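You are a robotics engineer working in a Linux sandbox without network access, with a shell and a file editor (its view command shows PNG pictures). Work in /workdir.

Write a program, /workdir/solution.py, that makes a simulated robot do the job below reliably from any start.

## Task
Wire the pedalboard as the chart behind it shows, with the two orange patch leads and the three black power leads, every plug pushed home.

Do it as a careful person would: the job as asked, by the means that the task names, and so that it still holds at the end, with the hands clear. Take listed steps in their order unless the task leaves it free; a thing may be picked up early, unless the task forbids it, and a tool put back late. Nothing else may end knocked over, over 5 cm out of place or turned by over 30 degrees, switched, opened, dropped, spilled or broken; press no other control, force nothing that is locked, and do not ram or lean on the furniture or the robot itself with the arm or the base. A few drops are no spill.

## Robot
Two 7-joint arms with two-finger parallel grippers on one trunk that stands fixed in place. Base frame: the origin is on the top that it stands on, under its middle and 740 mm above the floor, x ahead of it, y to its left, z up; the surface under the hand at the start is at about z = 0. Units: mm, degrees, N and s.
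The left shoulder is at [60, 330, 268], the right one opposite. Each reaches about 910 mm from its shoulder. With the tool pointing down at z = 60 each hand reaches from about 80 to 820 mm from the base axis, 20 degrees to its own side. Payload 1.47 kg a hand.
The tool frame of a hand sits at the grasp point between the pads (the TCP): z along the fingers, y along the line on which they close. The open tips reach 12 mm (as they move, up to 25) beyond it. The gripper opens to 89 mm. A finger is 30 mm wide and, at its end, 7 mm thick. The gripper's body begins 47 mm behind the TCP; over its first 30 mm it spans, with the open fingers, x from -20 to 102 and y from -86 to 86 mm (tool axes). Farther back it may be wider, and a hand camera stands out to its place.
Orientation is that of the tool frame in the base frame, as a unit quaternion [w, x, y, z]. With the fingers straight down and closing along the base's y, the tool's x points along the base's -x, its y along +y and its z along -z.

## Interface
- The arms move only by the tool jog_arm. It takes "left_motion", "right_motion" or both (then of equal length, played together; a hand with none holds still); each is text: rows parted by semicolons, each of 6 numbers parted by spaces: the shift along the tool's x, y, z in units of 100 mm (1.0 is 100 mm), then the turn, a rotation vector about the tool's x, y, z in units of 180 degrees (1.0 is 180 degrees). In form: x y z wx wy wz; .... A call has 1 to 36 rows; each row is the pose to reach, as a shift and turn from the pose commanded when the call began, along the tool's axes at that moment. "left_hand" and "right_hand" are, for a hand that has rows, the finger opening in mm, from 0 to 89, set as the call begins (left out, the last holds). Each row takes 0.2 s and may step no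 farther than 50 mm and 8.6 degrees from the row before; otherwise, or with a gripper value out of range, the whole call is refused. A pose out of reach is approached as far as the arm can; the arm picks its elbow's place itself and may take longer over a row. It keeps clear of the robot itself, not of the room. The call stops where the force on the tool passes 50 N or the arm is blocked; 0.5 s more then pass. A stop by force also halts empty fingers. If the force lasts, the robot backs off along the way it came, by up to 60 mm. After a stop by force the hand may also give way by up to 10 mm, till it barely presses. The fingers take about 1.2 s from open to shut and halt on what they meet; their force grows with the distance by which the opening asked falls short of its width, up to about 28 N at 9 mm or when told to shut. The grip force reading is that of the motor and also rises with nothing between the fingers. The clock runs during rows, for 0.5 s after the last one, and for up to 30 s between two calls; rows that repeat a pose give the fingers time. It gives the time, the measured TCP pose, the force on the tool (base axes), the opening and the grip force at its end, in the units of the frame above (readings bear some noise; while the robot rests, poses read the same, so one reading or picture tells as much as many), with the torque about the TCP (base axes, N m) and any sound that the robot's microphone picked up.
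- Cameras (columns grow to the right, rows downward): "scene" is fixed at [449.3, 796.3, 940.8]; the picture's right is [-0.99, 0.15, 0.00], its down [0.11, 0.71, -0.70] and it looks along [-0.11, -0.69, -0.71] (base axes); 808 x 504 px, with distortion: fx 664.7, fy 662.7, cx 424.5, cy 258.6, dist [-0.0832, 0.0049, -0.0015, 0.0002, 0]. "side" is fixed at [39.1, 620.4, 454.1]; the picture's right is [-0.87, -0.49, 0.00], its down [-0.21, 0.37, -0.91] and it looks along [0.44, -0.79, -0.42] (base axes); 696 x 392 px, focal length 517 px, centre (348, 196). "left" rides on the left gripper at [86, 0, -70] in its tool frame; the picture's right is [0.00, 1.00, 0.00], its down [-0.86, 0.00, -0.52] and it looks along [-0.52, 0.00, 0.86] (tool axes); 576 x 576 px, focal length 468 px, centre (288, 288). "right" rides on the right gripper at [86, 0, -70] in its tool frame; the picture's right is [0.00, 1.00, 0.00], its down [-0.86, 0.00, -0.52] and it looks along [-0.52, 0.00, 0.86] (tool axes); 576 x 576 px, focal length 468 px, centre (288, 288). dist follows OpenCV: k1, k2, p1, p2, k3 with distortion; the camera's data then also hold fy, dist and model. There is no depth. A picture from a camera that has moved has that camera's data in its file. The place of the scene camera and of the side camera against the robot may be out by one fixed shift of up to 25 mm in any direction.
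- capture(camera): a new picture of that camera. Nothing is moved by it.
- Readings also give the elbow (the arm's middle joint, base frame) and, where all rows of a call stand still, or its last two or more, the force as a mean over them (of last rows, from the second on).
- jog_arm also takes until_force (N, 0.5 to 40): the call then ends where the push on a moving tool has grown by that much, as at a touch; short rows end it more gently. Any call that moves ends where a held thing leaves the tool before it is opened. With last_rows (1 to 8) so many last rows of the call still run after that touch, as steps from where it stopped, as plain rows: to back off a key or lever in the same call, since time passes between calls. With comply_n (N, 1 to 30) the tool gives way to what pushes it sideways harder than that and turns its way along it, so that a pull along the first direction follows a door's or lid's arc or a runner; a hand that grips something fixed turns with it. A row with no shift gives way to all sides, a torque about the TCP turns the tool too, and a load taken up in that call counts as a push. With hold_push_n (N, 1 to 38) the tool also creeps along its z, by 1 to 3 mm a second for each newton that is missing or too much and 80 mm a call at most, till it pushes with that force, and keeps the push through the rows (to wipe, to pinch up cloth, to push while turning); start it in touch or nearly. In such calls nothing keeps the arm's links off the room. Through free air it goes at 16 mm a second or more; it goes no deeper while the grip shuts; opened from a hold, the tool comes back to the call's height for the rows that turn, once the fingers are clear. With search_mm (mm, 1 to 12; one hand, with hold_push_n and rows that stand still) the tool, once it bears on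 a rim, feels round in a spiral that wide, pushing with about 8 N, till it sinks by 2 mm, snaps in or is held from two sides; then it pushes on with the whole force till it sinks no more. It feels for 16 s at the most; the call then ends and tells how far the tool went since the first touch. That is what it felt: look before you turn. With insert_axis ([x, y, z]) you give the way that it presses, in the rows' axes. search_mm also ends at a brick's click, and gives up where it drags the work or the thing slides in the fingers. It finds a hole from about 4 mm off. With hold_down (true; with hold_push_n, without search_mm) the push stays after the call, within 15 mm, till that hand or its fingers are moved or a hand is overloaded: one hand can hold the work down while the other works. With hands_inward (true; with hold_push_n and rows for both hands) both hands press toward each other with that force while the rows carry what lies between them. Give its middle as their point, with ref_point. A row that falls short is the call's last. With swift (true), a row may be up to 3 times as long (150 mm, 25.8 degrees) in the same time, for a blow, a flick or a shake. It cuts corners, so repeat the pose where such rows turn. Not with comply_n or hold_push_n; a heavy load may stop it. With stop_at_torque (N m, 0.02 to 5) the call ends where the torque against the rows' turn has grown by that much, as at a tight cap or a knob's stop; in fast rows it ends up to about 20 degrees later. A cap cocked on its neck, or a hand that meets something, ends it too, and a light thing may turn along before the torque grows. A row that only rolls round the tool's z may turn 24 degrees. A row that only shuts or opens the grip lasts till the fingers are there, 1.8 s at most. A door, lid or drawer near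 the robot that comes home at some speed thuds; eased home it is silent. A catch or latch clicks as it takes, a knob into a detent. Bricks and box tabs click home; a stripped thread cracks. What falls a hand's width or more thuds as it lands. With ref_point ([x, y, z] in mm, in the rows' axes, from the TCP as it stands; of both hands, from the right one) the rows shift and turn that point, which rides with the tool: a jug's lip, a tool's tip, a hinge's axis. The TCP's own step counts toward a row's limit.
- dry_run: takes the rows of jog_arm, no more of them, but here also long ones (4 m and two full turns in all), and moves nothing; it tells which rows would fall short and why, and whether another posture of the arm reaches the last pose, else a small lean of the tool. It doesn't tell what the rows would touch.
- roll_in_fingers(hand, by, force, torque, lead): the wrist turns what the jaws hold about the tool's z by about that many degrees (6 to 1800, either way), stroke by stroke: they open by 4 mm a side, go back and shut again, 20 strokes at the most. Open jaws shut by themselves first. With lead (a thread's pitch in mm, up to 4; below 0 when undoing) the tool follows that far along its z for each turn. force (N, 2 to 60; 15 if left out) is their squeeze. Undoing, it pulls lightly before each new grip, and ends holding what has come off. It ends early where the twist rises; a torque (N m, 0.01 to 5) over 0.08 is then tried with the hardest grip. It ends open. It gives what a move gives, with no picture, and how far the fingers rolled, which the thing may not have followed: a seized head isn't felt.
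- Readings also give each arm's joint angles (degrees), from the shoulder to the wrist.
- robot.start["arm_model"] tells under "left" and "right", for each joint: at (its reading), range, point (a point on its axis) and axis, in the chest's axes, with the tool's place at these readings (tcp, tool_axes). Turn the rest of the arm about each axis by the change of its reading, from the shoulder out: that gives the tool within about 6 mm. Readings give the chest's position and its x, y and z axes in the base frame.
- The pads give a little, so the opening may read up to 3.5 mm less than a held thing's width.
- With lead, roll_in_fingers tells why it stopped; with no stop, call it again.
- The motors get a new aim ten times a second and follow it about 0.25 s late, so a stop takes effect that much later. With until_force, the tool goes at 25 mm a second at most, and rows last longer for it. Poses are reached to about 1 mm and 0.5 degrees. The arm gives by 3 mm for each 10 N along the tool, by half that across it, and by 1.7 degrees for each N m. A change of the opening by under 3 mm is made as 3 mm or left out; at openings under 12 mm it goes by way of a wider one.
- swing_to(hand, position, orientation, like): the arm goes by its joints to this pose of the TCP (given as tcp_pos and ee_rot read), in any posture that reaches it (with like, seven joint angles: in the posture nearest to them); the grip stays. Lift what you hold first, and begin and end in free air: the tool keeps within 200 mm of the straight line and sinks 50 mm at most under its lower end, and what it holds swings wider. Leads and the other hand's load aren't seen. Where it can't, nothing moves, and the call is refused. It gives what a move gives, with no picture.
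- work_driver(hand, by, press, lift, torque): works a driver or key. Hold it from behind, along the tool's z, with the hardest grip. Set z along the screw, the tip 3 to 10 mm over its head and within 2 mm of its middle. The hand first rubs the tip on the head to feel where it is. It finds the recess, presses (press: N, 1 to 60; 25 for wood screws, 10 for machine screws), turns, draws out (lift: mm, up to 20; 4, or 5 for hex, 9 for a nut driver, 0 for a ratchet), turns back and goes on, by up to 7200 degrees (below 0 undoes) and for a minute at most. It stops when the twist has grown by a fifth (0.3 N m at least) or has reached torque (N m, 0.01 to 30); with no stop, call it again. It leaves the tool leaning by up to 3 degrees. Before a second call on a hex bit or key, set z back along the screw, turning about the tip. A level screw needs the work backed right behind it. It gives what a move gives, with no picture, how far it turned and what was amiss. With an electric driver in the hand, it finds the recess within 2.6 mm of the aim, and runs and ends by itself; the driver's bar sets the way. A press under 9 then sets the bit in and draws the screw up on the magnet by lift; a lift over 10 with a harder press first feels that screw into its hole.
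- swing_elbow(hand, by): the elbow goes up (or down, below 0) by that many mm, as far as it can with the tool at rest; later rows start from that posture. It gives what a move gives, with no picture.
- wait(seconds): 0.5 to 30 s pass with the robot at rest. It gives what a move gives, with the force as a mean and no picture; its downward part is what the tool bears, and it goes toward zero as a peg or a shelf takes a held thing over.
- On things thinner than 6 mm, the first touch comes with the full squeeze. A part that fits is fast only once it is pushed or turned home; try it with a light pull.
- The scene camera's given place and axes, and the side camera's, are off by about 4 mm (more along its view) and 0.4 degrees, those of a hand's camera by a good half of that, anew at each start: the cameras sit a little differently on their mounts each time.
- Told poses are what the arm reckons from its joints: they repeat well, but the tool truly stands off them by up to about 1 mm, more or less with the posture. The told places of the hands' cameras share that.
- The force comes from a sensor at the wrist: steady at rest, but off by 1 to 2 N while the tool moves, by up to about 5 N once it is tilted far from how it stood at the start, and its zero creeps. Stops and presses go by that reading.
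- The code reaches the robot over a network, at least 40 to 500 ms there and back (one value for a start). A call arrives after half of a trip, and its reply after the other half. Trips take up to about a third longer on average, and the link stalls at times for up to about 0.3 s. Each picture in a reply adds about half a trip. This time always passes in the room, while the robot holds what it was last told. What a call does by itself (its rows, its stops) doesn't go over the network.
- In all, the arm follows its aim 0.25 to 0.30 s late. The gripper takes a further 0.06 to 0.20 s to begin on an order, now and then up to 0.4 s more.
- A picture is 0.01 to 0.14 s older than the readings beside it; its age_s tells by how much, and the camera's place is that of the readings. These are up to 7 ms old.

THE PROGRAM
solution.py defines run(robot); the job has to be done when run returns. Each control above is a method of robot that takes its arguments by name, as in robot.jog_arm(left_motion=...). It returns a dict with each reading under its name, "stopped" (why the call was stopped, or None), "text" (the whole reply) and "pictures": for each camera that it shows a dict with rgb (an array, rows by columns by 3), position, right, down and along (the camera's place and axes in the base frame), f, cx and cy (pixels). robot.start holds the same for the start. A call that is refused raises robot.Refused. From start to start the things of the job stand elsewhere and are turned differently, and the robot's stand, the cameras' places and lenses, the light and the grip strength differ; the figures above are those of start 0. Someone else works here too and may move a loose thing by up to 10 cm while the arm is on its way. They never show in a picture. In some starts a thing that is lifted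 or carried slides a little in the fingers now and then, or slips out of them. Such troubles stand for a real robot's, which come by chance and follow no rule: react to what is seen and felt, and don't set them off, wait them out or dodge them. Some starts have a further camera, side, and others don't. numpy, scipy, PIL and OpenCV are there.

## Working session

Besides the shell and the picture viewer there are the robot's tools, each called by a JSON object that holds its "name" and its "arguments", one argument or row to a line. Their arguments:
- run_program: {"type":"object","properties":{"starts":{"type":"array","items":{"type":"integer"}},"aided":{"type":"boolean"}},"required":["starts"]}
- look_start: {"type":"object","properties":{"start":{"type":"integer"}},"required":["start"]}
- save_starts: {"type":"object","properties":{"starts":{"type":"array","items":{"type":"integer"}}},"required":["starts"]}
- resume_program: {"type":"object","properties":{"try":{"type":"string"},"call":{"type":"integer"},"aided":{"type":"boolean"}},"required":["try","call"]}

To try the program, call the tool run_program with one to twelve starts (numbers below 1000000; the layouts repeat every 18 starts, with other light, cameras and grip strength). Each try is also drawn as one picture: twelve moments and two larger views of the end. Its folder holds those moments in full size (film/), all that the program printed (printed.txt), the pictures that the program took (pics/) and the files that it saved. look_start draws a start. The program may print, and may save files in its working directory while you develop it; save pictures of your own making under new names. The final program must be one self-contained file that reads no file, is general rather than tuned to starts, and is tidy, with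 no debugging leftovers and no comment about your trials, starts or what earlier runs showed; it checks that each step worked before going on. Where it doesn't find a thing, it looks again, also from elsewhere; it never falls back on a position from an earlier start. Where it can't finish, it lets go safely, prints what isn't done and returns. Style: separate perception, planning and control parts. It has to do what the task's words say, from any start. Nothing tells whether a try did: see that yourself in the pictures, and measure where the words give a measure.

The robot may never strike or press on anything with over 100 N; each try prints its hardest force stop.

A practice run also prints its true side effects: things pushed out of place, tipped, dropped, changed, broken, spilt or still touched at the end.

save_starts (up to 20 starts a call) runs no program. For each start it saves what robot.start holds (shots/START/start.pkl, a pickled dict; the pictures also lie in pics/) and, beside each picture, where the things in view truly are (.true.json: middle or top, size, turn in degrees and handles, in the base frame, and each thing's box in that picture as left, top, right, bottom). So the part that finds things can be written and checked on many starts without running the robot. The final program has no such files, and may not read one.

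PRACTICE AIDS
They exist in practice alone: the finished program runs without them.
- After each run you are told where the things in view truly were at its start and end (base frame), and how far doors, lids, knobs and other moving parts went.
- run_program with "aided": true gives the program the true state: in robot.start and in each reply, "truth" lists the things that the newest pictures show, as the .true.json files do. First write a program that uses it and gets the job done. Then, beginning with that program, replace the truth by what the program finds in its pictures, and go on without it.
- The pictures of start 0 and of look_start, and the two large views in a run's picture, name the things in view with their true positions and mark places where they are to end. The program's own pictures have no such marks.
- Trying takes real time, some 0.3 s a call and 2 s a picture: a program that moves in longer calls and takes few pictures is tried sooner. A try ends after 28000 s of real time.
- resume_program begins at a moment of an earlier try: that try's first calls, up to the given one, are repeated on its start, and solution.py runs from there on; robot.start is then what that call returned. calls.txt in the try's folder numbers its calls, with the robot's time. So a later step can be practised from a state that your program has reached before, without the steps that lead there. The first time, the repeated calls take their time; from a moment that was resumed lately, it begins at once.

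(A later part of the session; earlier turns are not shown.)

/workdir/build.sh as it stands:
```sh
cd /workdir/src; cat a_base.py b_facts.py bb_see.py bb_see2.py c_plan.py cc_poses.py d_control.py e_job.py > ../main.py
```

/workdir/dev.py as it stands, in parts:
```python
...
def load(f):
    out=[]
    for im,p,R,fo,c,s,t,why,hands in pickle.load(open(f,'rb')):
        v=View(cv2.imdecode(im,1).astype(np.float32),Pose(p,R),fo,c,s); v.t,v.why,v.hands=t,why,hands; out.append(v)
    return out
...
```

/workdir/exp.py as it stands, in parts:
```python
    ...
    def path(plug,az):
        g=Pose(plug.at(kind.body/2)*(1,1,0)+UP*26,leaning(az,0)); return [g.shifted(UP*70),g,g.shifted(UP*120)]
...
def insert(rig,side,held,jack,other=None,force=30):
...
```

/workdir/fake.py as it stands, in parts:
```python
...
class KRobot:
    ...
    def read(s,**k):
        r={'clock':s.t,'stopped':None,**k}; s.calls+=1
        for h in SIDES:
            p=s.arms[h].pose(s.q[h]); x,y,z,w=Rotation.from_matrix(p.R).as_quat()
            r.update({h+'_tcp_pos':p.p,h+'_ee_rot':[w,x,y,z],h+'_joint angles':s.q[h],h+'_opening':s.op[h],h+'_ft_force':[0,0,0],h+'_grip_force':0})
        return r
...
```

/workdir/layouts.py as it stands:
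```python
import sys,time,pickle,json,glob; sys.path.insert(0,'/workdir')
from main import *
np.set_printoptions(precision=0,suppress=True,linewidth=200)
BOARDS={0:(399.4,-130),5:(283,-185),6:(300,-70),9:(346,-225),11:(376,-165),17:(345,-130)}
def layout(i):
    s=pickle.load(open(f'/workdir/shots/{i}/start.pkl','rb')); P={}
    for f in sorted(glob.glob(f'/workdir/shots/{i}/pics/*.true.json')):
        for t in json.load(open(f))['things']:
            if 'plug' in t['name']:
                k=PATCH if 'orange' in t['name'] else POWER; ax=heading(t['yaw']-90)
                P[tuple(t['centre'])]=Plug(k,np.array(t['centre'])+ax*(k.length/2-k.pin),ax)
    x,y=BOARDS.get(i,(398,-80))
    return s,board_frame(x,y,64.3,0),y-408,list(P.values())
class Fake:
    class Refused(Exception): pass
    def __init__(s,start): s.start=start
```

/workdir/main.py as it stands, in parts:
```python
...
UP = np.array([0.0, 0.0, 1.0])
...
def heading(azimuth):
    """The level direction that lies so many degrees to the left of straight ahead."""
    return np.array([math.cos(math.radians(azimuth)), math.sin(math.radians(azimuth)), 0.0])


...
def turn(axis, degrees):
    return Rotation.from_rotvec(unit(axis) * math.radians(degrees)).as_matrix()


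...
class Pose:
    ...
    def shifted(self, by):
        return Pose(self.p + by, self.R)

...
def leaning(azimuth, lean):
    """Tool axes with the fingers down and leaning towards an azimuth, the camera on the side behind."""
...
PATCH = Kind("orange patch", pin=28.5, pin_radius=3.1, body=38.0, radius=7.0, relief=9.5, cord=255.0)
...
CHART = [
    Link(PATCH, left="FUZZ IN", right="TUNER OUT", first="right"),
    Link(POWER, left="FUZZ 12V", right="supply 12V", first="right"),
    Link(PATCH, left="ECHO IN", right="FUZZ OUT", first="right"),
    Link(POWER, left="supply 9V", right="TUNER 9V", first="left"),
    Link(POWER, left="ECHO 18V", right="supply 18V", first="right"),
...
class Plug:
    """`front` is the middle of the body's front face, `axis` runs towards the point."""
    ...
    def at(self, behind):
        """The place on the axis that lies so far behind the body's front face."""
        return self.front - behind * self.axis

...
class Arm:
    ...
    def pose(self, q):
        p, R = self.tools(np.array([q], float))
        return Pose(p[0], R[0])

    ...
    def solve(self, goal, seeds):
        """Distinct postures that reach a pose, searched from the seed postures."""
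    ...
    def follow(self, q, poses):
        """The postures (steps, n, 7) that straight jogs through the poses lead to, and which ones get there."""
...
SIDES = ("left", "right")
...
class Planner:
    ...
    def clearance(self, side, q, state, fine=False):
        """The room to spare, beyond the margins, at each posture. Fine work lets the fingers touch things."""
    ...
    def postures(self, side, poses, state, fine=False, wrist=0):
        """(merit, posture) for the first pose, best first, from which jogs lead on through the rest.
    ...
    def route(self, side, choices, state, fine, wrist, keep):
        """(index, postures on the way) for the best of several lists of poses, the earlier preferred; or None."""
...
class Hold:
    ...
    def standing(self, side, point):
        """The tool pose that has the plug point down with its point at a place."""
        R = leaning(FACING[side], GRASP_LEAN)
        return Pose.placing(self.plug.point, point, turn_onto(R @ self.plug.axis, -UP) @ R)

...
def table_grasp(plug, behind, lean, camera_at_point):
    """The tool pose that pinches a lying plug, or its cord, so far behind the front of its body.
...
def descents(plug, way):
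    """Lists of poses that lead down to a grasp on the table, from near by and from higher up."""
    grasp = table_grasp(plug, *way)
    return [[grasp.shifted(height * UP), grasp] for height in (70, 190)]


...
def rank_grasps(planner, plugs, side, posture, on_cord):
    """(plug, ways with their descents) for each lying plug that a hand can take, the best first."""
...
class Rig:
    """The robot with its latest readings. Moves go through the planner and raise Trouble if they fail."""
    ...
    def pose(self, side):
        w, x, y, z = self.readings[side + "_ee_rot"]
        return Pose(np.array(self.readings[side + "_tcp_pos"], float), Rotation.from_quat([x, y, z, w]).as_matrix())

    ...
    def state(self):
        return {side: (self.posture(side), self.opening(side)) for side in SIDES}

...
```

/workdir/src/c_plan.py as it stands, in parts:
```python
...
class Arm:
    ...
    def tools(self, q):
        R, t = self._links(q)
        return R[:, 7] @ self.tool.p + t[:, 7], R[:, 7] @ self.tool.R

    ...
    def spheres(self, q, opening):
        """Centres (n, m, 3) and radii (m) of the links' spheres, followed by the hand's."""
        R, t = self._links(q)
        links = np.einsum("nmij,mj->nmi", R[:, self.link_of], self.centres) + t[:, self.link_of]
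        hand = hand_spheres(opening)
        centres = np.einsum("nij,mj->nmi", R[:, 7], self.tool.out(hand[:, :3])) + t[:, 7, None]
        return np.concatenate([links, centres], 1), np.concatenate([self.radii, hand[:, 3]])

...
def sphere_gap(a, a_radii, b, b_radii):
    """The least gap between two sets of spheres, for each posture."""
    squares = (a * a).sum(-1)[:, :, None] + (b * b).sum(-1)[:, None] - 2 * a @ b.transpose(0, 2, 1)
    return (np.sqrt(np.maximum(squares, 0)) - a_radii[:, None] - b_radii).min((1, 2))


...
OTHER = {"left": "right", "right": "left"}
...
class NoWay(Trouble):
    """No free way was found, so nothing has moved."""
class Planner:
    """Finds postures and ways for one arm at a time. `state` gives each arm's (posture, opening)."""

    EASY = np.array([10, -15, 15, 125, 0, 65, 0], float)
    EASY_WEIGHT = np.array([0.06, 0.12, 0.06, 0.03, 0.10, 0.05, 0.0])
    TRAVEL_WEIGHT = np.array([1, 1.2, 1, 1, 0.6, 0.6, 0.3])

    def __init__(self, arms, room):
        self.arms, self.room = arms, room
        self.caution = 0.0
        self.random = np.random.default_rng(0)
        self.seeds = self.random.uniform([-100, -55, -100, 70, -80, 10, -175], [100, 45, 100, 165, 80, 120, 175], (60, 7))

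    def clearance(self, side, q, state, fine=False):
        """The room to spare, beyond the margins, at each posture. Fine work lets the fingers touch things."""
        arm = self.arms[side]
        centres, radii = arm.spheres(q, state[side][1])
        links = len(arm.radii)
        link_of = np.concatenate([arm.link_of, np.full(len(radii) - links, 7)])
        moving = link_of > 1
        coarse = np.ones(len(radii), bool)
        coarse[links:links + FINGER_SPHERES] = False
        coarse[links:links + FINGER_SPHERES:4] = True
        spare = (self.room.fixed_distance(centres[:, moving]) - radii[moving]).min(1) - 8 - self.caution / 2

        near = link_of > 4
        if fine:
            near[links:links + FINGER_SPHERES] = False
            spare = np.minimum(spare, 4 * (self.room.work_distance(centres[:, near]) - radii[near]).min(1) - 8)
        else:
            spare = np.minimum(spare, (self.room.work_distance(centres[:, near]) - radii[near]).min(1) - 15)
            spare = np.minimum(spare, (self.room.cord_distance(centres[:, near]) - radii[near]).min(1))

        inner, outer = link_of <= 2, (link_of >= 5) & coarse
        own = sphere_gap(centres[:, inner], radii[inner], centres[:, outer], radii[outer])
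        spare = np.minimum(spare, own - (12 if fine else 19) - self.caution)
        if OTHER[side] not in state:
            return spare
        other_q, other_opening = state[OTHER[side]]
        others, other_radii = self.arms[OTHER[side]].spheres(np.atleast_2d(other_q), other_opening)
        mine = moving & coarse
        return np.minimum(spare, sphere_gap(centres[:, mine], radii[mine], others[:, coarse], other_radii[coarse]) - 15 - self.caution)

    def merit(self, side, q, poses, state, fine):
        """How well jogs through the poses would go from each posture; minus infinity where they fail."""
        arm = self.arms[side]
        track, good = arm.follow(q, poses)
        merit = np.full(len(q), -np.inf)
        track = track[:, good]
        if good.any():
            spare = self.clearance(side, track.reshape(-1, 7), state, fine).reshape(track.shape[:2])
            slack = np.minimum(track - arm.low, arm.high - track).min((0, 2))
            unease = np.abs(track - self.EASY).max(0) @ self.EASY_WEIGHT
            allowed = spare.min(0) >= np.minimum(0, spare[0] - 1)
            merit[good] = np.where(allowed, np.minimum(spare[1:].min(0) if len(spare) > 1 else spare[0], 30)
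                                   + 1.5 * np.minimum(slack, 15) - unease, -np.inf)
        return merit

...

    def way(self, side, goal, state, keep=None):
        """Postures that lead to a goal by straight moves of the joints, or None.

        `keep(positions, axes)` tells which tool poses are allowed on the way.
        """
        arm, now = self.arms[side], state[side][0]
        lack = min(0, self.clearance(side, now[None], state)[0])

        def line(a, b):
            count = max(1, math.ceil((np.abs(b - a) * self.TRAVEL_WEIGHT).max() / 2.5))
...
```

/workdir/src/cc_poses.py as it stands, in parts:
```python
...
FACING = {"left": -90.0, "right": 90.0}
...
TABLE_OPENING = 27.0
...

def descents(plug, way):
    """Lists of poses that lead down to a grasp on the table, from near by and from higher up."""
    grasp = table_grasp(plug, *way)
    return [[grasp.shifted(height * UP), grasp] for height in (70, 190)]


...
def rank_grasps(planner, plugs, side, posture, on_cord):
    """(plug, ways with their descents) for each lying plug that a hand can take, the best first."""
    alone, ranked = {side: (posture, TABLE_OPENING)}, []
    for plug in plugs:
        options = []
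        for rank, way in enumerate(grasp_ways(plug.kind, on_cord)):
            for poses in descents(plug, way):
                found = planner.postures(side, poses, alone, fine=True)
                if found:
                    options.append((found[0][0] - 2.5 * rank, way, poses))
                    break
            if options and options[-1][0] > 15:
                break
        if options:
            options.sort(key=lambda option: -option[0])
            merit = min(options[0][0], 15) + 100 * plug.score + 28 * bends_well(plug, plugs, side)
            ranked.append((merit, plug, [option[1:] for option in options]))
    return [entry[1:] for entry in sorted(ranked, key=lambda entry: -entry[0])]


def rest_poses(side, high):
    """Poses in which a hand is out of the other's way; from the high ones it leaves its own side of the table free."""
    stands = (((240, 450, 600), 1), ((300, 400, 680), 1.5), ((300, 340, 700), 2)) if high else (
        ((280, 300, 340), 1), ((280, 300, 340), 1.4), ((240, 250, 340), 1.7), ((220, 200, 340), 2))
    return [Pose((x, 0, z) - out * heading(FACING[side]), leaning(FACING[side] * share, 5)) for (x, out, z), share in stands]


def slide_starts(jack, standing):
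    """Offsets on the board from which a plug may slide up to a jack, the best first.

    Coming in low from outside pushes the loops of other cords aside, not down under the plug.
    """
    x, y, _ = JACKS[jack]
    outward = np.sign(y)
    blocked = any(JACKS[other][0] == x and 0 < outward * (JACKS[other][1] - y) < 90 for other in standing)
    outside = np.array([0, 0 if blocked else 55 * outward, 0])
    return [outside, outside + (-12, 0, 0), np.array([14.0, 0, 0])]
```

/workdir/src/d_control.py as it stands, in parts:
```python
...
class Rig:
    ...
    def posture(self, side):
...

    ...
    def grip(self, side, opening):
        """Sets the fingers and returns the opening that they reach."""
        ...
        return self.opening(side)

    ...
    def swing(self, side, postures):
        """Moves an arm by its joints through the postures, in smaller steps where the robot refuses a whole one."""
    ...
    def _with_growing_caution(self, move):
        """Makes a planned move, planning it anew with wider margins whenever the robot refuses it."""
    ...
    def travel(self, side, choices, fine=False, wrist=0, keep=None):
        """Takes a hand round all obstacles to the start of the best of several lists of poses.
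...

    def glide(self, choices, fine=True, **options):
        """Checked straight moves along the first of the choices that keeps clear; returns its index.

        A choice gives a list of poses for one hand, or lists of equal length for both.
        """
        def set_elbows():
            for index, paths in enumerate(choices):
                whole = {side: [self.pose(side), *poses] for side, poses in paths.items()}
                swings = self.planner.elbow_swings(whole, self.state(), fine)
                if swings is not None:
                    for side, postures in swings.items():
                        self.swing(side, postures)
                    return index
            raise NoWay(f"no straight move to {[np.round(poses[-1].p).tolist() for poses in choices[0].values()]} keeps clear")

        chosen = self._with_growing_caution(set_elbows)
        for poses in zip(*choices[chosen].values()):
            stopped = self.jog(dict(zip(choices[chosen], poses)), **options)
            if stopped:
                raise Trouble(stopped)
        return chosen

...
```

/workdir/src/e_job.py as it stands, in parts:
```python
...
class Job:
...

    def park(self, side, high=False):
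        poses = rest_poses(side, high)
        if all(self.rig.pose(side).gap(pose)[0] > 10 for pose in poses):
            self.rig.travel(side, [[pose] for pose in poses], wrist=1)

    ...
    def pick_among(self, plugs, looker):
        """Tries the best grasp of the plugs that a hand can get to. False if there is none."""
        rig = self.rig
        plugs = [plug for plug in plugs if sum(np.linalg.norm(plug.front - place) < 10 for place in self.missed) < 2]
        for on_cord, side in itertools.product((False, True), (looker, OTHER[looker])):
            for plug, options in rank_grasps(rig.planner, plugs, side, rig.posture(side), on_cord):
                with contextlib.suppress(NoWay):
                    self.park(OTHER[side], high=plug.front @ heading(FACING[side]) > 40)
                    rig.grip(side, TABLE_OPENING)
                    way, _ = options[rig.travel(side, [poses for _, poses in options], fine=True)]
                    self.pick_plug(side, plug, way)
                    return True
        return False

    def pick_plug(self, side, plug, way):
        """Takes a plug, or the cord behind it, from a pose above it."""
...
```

```bash
cd /workdir && cat > tmp/l9c.py <<'E'
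import sys; sys.path.insert(0,'/workdir')
from layouts import *
st,b,w,P=layout(9)
rig=Rig(Fake(st)); rig.room.board=b; rig.room.wall_y=w
for link in CHART[:2]:
    for j in (link.left,link.right): rig.room.standing[j]=link.kind
pl=rig.planner; state=rig.state()
A=rig.arms['right']; print(A.low,A.high, rig.arms['left'].low, rig.arms['left'].high)
rng=np.random.default_rng(0)
for plug in P[:2]:
  for way in [(19,0,True),(19,15,True),(19,8,True),(19,0,False)]:
    poses=descents(plug,way)[0]
    f=pl.postures('left',poses,{'left':(state['left'][0],27)},True)
    for m,q in f[:2]:
        tr=rig.arms['left'].follow(q[None],poses)[0][:,0]
        Q=rng.uniform([-175,-70,-175,20,-100,0,0],[175,70,175,150,100,130,175],(3000,7))
        t=time.time()
        c=np.min([pl.clearance('right',Q,{'right':(Q[0],89),'left':(x,27)}) for x in tr[[0,-1]]],0)
        k=np.argsort(-c)[:3]
        print(plug.front,way,f'{m:.0f}',q,(c>0).sum(),f'{time.time()-t:.1f}')
        for j in k: print('     ',f'{c[j]:.0f}',Q[j],A.pose(Q[j]).p)
E
python3 tmp/l9c.py
```

```text
[-172. -113. -172.    0. -172.  -92. -172.] [172. 115. 172. 178. 172. 175. 172.] [-172. -113. -172.    0. -172.  -92. -172.] [172. 115. 172. 178. 172. 175. 172.]
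[ 161. -344.    7.] (19, 0, True) 26 [  73.   54.   13.   59.  -12.   68. -107.] 497 1.1
      66 [ 63. -46.  34.  81. -59.  76.  41.] [   2. -142.  889.]
      65 [ 69. -53.  51.  87. -54.  16. 133.] [-440. -217.  834.]
      64 [ 126.   54. -151.  110.   92.  101.   94.] [375. -26. 617.]
[ 161. -344.    7.] (19, 0, True) 26 [  71.   54.   16.   59.  -14.   69. -106.] 505 0.8
      65 [ 60. -45.  73. 101.  48.  64. 150.] [-475. -117.  394.]
      65 [ 58. -36.  18.  95. -75.  56. 155.] [202. -26. 857.]
      65 [ 57. -33.  78.  53.  -7.  75. 128.] [-444. -180.  731.]
```

```bash
cd /workdir && python3 - <<'E'
import re
p='src/c_plan.py'; s=open(p).read()
s=s.replace('''    def way(self, side, goal, state, keep=None):
''','''    def way_aside(self, side, state, wanted):
        """Postures that lift an arm to where the other one is free to take up the wanted (posture, opening)."""
        arm, now = self.arms[side], state[side][0]
        q = self.random.uniform([-100, -55, -100, 40, -80, 10, 0], [100, 45, 100, 150, 80, 120, 170], (2500, 7))
        centres, _ = arm.spheres(q, state[side][1])
        q = q[(centres[..., 0].min(1) > -130) & (arm.tools(q)[0][:, 2] > 400)]
        spare = self.clearance(side, q, {side: state[side], OTHER[side]: wanted})
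        merit = np.minimum(spare, 50) - 0.06 * np.abs(q - now) @ self.TRAVEL_WEIGHT
        ways = (self.way(side, q[k], state) for k in np.argsort(-merit)[:6] if spare[k] > 0)
        return next((way for way in ways if way is not None), None)

    def way(self, side, goal, state, keep=None):
''')
open(p,'w').write(s)

p='src/cc_poses.py'; s=open(p).read()
s=s.replace('''options.append((found[0][0] - 2.5 * rank, way, poses))''','''options.append((found[0][0] - 2.5 * rank, way, poses, found[0][1]))''')
s=s.replace('''"""(plug, ways with their descents) for each lying plug that a hand can take, the best first."""''','''"""(plug, [(way, descent, posture), ...]) for each lying plug that a hand can take, the best first."""''')
old=s[s.index('def rest_poses'):s.index('def slide_starts')]
s=s.replace(old,'''def rest_poses(side):
    """Poses in which a hand is out of the other's way."""
    stands = (((280, 300, 340), 1), ((280, 300, 340), 1.4), ((240, 250, 340), 1.7), ((220, 200, 340), 2))
    return [Pose((x, 0, z) - out * heading(FACING[side]), leaning(FACING[side] * share, 5)) for (x, out, z), share in stands]


''')
open(p,'w').write(s)

p='src/d_control.py'; s=open(p).read()
s=s.replace('''    def glide(self, choices''','''    def make_way(self, side, wanted):
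        """Lifts an arm out of the way of a (posture, opening) that the other arm is to take up."""
        def move():
            way = self.planner.way_aside(side, self.state(), wanted)
            if way is None:
                raise NoWay(f"the {side} arm can't make way")
            self.swing(side, way)

        self._with_growing_caution(move)

    def glide(self, choices''')
open(p,'w').write(s)

p='src/e_job.py'; s=open(p).read()
s=s.replace('''    def park(self, side, high=False):
        poses = rest_poses(side, high)''','''    def park(self, side):
        poses = rest_poses(side)''')
s=s.replace('''                    self.park(OTHER[side], high=plug.front @ heading(FACING[side]) > 40)
                    rig.grip(side, TABLE_OPENING)
                    way, _ = options[rig.travel(side, [poses for _, poses in options], fine=True)]
                    self.pick_plug(side, plug, way)
''','''                    ways, descents, postures = zip(*options)
                    self.park(OTHER[side])
                    if not rig.planner.postures(side, descents[0], rig.state(), fine=True):
                        rig.make_way(OTHER[side], (postures[0], TABLE_OPENING))
                    rig.grip(side, TABLE_OPENING)
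                    self.pick_plug(side, plug, ways[rig.travel(side, descents, fine=True)])
''')
open(p,'w').write(s)
E
sed -i 's/^def descents(plug, way):/def descents_to(plug, way):/; s/for poses in descents(plug, way):/for poses in descents_to(plug, way):/' src/cc_poses.py
sh build.sh; python3 fake.py 9,6
```

```text
9 ok 8 t 1322 calls 837 swings 516 pics 142 cpu 173 ['295 s: no orange patch lead is to be seen where a hand can take it', '367 s: no orange patch lead is to be seen where a hand can take it', '442 s: no orange patch lead is to be seen where a hand can take it'] r3:75/35/x314 l1:16/106/x250 l1:21/131/x250 l1:26/109/x250
6 ok 10 t 516 calls 310 swings 103 pics 68 cpu 20 ['by cord'] r1:24/63/x250 l1:34/93/x250 r2:63/35/x267 l1:40/69/x250 l1:30/92/x250
```

```bash
cd /workdir && cat > tmp/l9d.py <<'E'
import sys; sys.path.insert(0,'/workdir')
from layouts import *
st,b,w,P=layout(9)
rig=Rig(Fake(st)); rig.room.board=b; rig.room.wall_y=w
for link in CHART[:2]:
    for j in (link.left,link.right): rig.room.standing[j]=link.kind
pl=rig.planner; state=rig.state()
for s in SIDES:
    state[s]=(pl.postures(s,[rest_poses(s)[0]],state,False,1)[0][1],27)
r=rank_grasps(pl,P[:2],'left',state['left'][0],False)
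for plug,opts in r:
    print(plug.front,[(o[0],o[1][0].p,o[2]) for o in opts])
    way=pl.way_aside('right',state,(opts[0][2],27)); print(way)
    if way:
        s2={'left':state['left'],'right':(way[-1],27)}; print(rig.arms['right'].pose(way[-1]).p)
        f=pl.postures('left',opts[0][1],s2,True); print(f[:2])
        t=time.time(); print(pl.route('left',[o[1] for o in opts],s2,True,0,None),time.time()-t)
E
python3 tmp/l9d.py
```

```text
[ 161. -344.    7.] [((19.0, 0, True), array([ 179., -348.,   96.]), array([  79.,   53.,    2.,   59.,   -1.,   68., -111.])), ((19.0, -18, False), array([ 182., -349.,   99.]), array([ 87.,  48.,  -3.,  71., -18.,  57.,  82.])), ((19.0, 0, False), array([ 179., -348.,  216.]), array([80., 54., -1., 39.,  0., 88., 68.])), ((19.0, -18, True), array([ 182., -349.,   99.]), array([ 88.,  48.,  -6.,  71., -16.,  57., -99.]))]
[array([ 35., -50.,   8.,  98.,   2., 118., 140.])]
[ 148. -207.  561.]
[]
None 0.1333293914794922
[ 168. -309.    7.] [((19.0, 0, True), array([ 186., -313.,  216.]), array([  80.,   40.,   -3.,   62.,    2.,   78., -114.])), ((19.0, -18, False), array([ 189., -314.,   99.]), array([ 88.,  40.,  -6.,  84., -17.,  51.,  82.])), ((19.0, 0, False), array([ 186., -313.,  216.]), array([79., 40., -1., 62.,  1., 78., 67.])), ((19.0, 15, True), array([ 184., -312.,  219.]), array([  68.,   51.,   16.,   44.,    2.,   92., -114.])), ((19.0, -18, True), array([ 189., -314.,   99.]), array([ 85.,  40.,  -2.,  84., -20.,  52., -97.]))]
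[array([ 25., -47.,  -8., 129., -10.,  93.,  97.]), array([ 56., -43., -21., 120., -28.,  94., 107.]), array([ 88., -39., -33., 110., -46.,  94., 118.])]
[ 435. -206.  462.]
[]
None 0.1796259880065918
```

```bash
cd /workdir && python3 - <<'E'
p='src/c_plan.py'; s=open(p).read()
old=s[s.index('    def way_aside'):s.index('    def way(self')]
s=s.replace(old,'''    def way_aside(self, side, state, posture, poses):
        """Postures that lift an arm to where the other one is free to jog through the poses from a posture."""
        arm, now = self.arms[side], state[side][0]
        q = self.random.uniform([-100, -55, -100, 40, -80, 10, 0], [100, 45, 100, 150, 80, 120, 170], (2500, 7))
        centres, _ = arm.spheres(q, state[side][1])
        q = q[(centres[..., 0].min(1) > -130) & (arm.tools(q)[0][:, 2] > 400)]
        track = self.arms[OTHER[side]].follow(posture[None], poses)[0][:, 0]
        spare = np.min([self.clearance(side, q, {side: state[side], OTHER[side]: (other, state[OTHER[side]][1])})
                        for other in track[[0, len(track) // 2, -1]]], 0)
        merit = np.minimum(spare, 50) - 0.06 * np.abs(q - now) @ self.TRAVEL_WEIGHT
        ways = (self.way(side, q[k], state) for k in np.argsort(-merit)[:6] if spare[k] > 0)
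        return next((way for way in ways if way is not None), None)

''')
open(p,'w').write(s)
p='src/d_control.py'; s=open(p).read()
s=s.replace('''    def make_way(self, side, wanted):
        """Lifts an arm out of the way of a (posture, opening) that the other arm is to take up."""''','''    def make_way(self, side, posture, poses):
        """Lifts an arm out of the way of the other, which is to jog through the poses from a posture."""''').replace("way_aside(side, self.state(), wanted)","way_aside(side, self.state(), posture, poses)")
open(p,'w').write(s)
p='src/e_job.py'; s=open(p).read()
s=s.replace('''                    if not rig.planner.postures(side, descents[0], rig.state(), fine=True):
                        rig.make_way(OTHER[side], (postures[0], TABLE_OPENING))
                    rig.grip(side, TABLE_OPENING)
''','''                    rig.grip(side, TABLE_OPENING)
                    if not rig.planner.postures(side, descents[0], rig.state(), fine=True):
                        rig.make_way(OTHER[side], postures[0], descents[0])
''')
open(p,'w').write(s)
E
sh build.sh; sed -i 's/(opts\[0\]\[2\],27))/opts[0][2],opts[0][1])/' tmp/l9d.py; python3 tmp/l9d.py
```

```text
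[ 161. -344.    7.] [((19.0, 0, True), array([ 179., -348.,   96.]), array([  79.,   53.,    2.,   59.,   -1.,   68., -111.])), ((19.0, -18, False), array([ 182., -349.,   99.]), array([ 87.,  48.,  -3.,  71., -18.,  57.,  82.])), ((19.0, 0, False), array([ 179., -348.,  216.]), array([80., 54., -1., 39.,  0., 88., 68.])), ((19.0, -18, True), array([ 182., -349.,   99.]), array([ 88.,  48.,  -6.,  71., -16.,  57., -99.]))]
[array([ 35., -50.,   8.,  98.,   2., 118., 140.])]
[ 148. -207.  561.]
[]
None 0.15520453453063965
[ 168. -309.    7.] [((19.0, 0, True), array([ 186., -313.,  216.]), array([  80.,   40.,   -3.,   62.,    2.,   78., -114.])), ((19.0, -18, False), array([ 189., -314.,   99.]), array([ 88.,  40.,  -6.,  84., -17.,  51.,  82.])), ((19.0, 0, False), array([ 186., -313.,  216.]), array([79., 40., -1., 62.,  1., 78., 67.])), ((19.0, 15, True), array([ 184., -312.,  219.]), array([  68.,   51.,   16.,   44.,    2.,   92., -114.])), ((19.0, -18, True), array([ 189., -314.,   99.]), array([ 85.,  40.,  -2.,  84., -20.,  52., -97.]))]
[array([ 25., -47.,  -8., 129., -10.,  93.,  97.]), array([ 56., -43., -21., 120., -28.,  94., 107.]), array([ 88., -39., -33., 110., -46.,  94., 118.])]
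[ 435. -206.  462.]
[]
None 0.19913744926452637
```

```bash
cd /workdir && python3 - <<'E'
p='src/c_plan.py'; s=open(p).read()
old=s[s.index('        if OTHER[side] not in state:'):s.index('    def merit(')]
s=s.replace(old,'''        other = self.arms[OTHER[side]]
        other_q, other_opening = state.get(OTHER[side], (other.zero, 0))
        others, other_radii = other.spheres(np.atleast_2d(other_q), other_opening)
        mine, its = moving & coarse, coarse if OTHER[side] in state else ~moving
        return np.minimum(spare, sphere_gap(centres[:, mine], radii[mine], others[:, its], other_radii[its]) - 15 - self.caution)

''')
s=s.replace('''    """Finds postures and ways for one arm at a time. `state` gives each arm's (posture, opening)."""''','''    """Finds postures and ways for one arm at a time.

    `state` gives each arm's (posture, opening); of an arm that it leaves out only the column counts.
    """''')
open(p,'w').write(s)
E
sh build.sh; python3 tmp/l9d.py;  python3 fake.py 9
```

```text
9 ok 8 t 899 calls 562 swings 313 pics 142 cpu 172 ['262 s: no orange patch lead is to be seen where a hand can take it', '300 s: no orange patch lead is to be seen where a hand can take it', '338 s: no orange patch lead is to be seen where a hand can take it'] r3:75/35/x314 l1:16/106/x250 l1:21/131/x250 l1:26/109/x250
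```

```bash
cd /workdir && python3 -c "
import cv2
a=cv2.imread('shots/9/pics/000_side.png')[90:230,370:510]; b=cv2.imread('shots/9/pics/000_scene.png')[150:290,380:520]
import numpy as np
im=np.hstack([cv2.resize(x,None,fx=5,fy=5,interpolation=cv2.INTER_CUBIC) for x in (a,b)])
cv2.imwrite('tmp/z9.png',(255*(im/255)**0.7).astype('uint8'))"; ls runs; cat shots/9/pics/000_side.json
```

```text
002_start0
003_start0
004_start2
005_start0
005_start2
006_start2
007_start2
008_start2
009_start2
010_start2
011_start2
012_start2
013_start2
014_start2
015_start2
016_start2
017_start0
017_start1
017_start5
017_start7
018_start7
{"position": [73.2, 50.8, 1019.7], "right": [-0.6789, -0.7342, 0.0], "down": [-0.7075, 0.6543, -0.2672], "along": [0.1962, -0.1814, -0.9636], "f": 451.2, "cx": 348.0, "cy": 196.0, "age_s": 0.053}
```

View /workdir/tmp/z9.png

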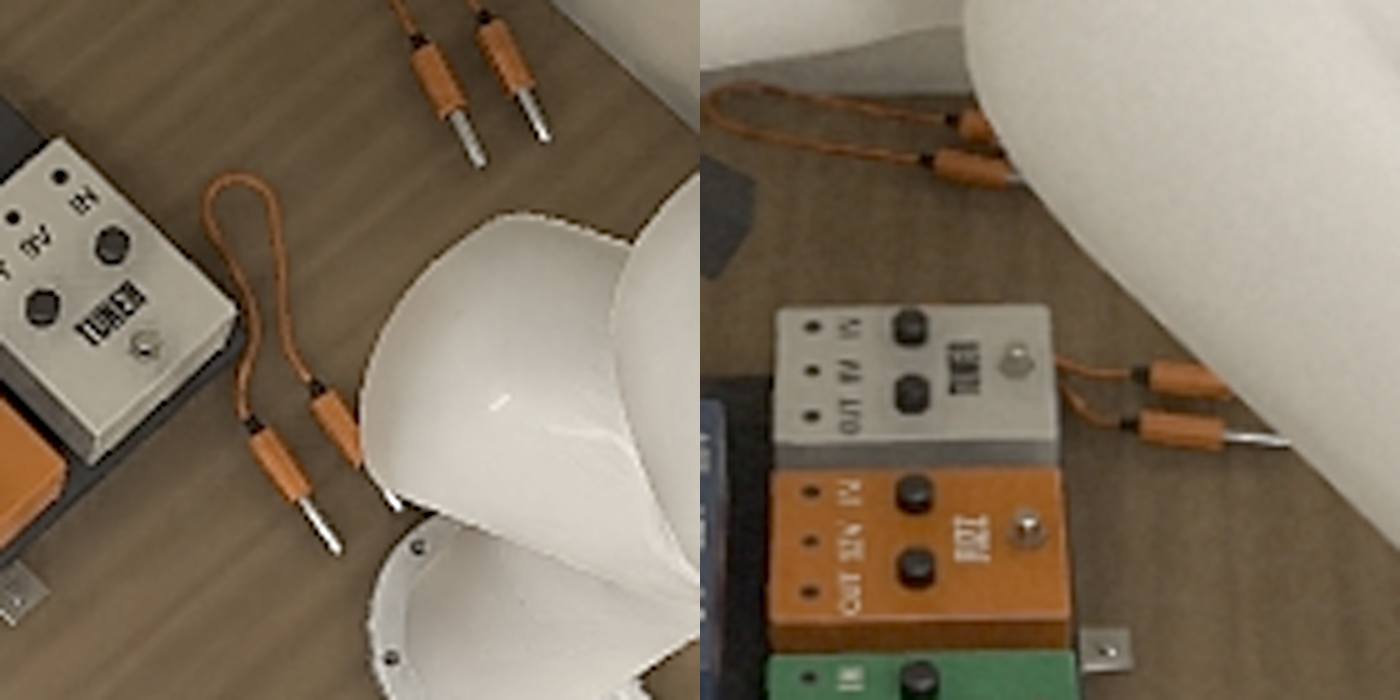

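```bash
cd /workdir && cat > tmp/l9e.py <<'E'
import sys; sys.path.insert(0,'/workdir')
from layouts import *
st,b,w,P=layout(9)
rig=Rig(Fake(st)); rig.room.board=b; rig.room.wall_y=w
for link in CHART[:2]:
    for j in (link.left,link.right): rig.room.standing[j]=link.kind
pl=rig.planner
plug=P[1]
for side in SIDES:
 for skew in (0,-15,-25,-35,-45):
  ax=turn(UP,skew)@plug.axis; p2=Plug(PATCH,plug.at(19)+19*ax,ax)
  row=[]
  for lean in (0,8,15,22,30,42):
   for cam in (False,True):
    g=table_grasp(p2,19,lean,cam)
    q=rig.arms[side].solve(g,pl.seeds)
    c=pl.clearance(side,q,{side:(q[0],34)},True).max() if len(q) else -999
    f=[len(pl.postures(side,[g.shifted(h*UP),g],{side:(rig.posture(side),34)},True)) for h in (70,190)] if c>0 else ''
    row.append(f'{lean}{"FT"[cam]}:{c:.0f}{f}')
  print(side,skew,' '.join(row))
E
python3 tmp/l9e.py
```

```text
left 0 0F:-11 0T:-51 8F:-30 8T:-41 15F:-69 15T:-29 22F:-999 22T:-999 30F:-999 30T:-999 42F:-999 42T:-999
left -15 0F:-8 0T:-38 8F:5[0, 0] 8T:-32 15F:-999 15T:-999 22F:-999 22T:-999 30F:-999 30T:-999 42F:-999 42T:-999
left -25 0F:-4 0T:-24 8F:7[0, 0] 8T:-21 15F:-999 15T:-999 22F:-999 22T:-999 30F:-999 30T:-999 42F:-999 42T:-999
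left -35 0F:2[0, 25] 0T:-9 8F:10[0, 0] 8T:-8 15F:-999 15T:-999 22F:-999 22T:-999 30F:-999 30T:-999 42F:-999 42T:-999
left -45 0F:8[0, 24] 0T:5[0, 15] 8F:14[0, 0] 8T:5[0, 0] 15F:-999 15T:-999 22F:-999 22T:-999 30F:-999 30T:-999 42F:-999 42T:-999
right 0 0F:-8 0T:-48 8F:-30 8T:-40 15F:-69 15T:-26 22F:-73 22T:-13 30F:-119 30T:-55 42F:-112 42T:-98
right -15 0F:-5 0T:-35 8F:8[0, 0] 8T:-32 15F:15[0, 0] 15T:-43 22F:-10 22T:-9 30F:-16 30T:-9 42F:-87 42T:-75
right -25 0F:-1 0T:-21 8F:10[0, 0] 8T:-29 15F:20[0, 0] 15T:-44 22F:24[0, 2] 22T:-3 30F:-15 30T:-4 42F:-80 42T:-69
right -35 0F:5[0, 0] 0T:-6 8F:13[0, 0] 8T:-5 15F:20[0, 1] 15T:-1 22F:7[0, 2] 22T:5[0, 0] 30F:-18 30T:-18 42F:-64 42T:-64
right -45 0F:11[0, 0] 0T:8[0, 0] 8F:14[0, 1] 8T:8[0, 0] 15F:6[0, 1] 15T:6[0, 0] 22F:-5 22T:-5 30F:-25 30T:-25 42F:-65 42T:-65
```

```bash
cd /workdir && python3 - <<'E'
import sys; sys.path.insert(0,'/workdir')
from dev import *
import glob
for f in sorted(glob.glob('runs/01[78]*/views.pkl')+glob.glob('runs/01[78]*/*/views.pkl')):
    V=load(f); print(f,len(V),[(i,round(v.t)) for i,v in enumerate(V) if v.why in('look_from','pick_plug')])
E
grep -E "has a|plugged|board is" runs/017_start0/printed.txt | head -50
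```

```text
runs/017_start0/views.pkl 76 [(0, 20), (1, 23), (2, 27), (3, 36), (4, 38), (5, 41), (6, 53), (7, 61), (24, 249), (25, 256), (36, 418), (37, 438), (52, 635), (53, 644), (64, 810), (65, 820)]
runs/017_start1/views.pkl 68 [(0, 20), (1, 22), (2, 26), (3, 34), (4, 36), (5, 39), (6, 48), (7, 55), (26, 238), (27, 250), (40, 423), (41, 432), (54, 593), (55, 606), (66, 772), (67, 782)]
runs/017_start5/views.pkl 83 [(2, 22), (3, 23), (4, 32), (5, 41), (6, 43), (7, 45), (8, 53), (9, 61), (28, 230), (29, 238), (40, 377), (41, 385), (54, 527), (55, 535), (71, 928), (72, 940)]
runs/017_start7/views.pkl 12 [(0, 19), (1, 22), (2, 26), (3, 34), (4, 36), (5, 39), (6, 48), (7, 60), (8, 71), (9, 82), (10, 92), (11, 103)]
46 s: the board is at [ 399.3 -130.    64.7], the wall at y = -538
68 s: the right hand has a orange patch lead
140 s: the left hand has a plug upright
182 s: the right hand has a plug upright
207 s: TUNER OUT is plugged
229 s: FUZZ IN is plugged
263 s: the left hand has a black power lead
307 s: the right hand has a plug upright
350 s: the left hand has a plug upright
371 s: supply 12V is plugged
397 s: FUZZ 12V is plugged
444 s: the right hand has a orange patch lead
520 s: the left hand has a plug upright
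565 s: the right hand has a plug upright
590 s: FUZZ OUT is plugged
617 s: ECHO IN is plugged
651 s: the left hand has a black power lead
694 s: the right hand has a plug upright
737 s: the left hand has a plug upright
760 s: supply 9V is plugged
786 s: TUNER 9V is plugged
826 s: the left hand has a black power lead
871 s: the right hand has a plug upright
914 s: the left hand has a plug upright
939 s: supply 18V is plugged
966 s: ECHO 18V is plugged
```

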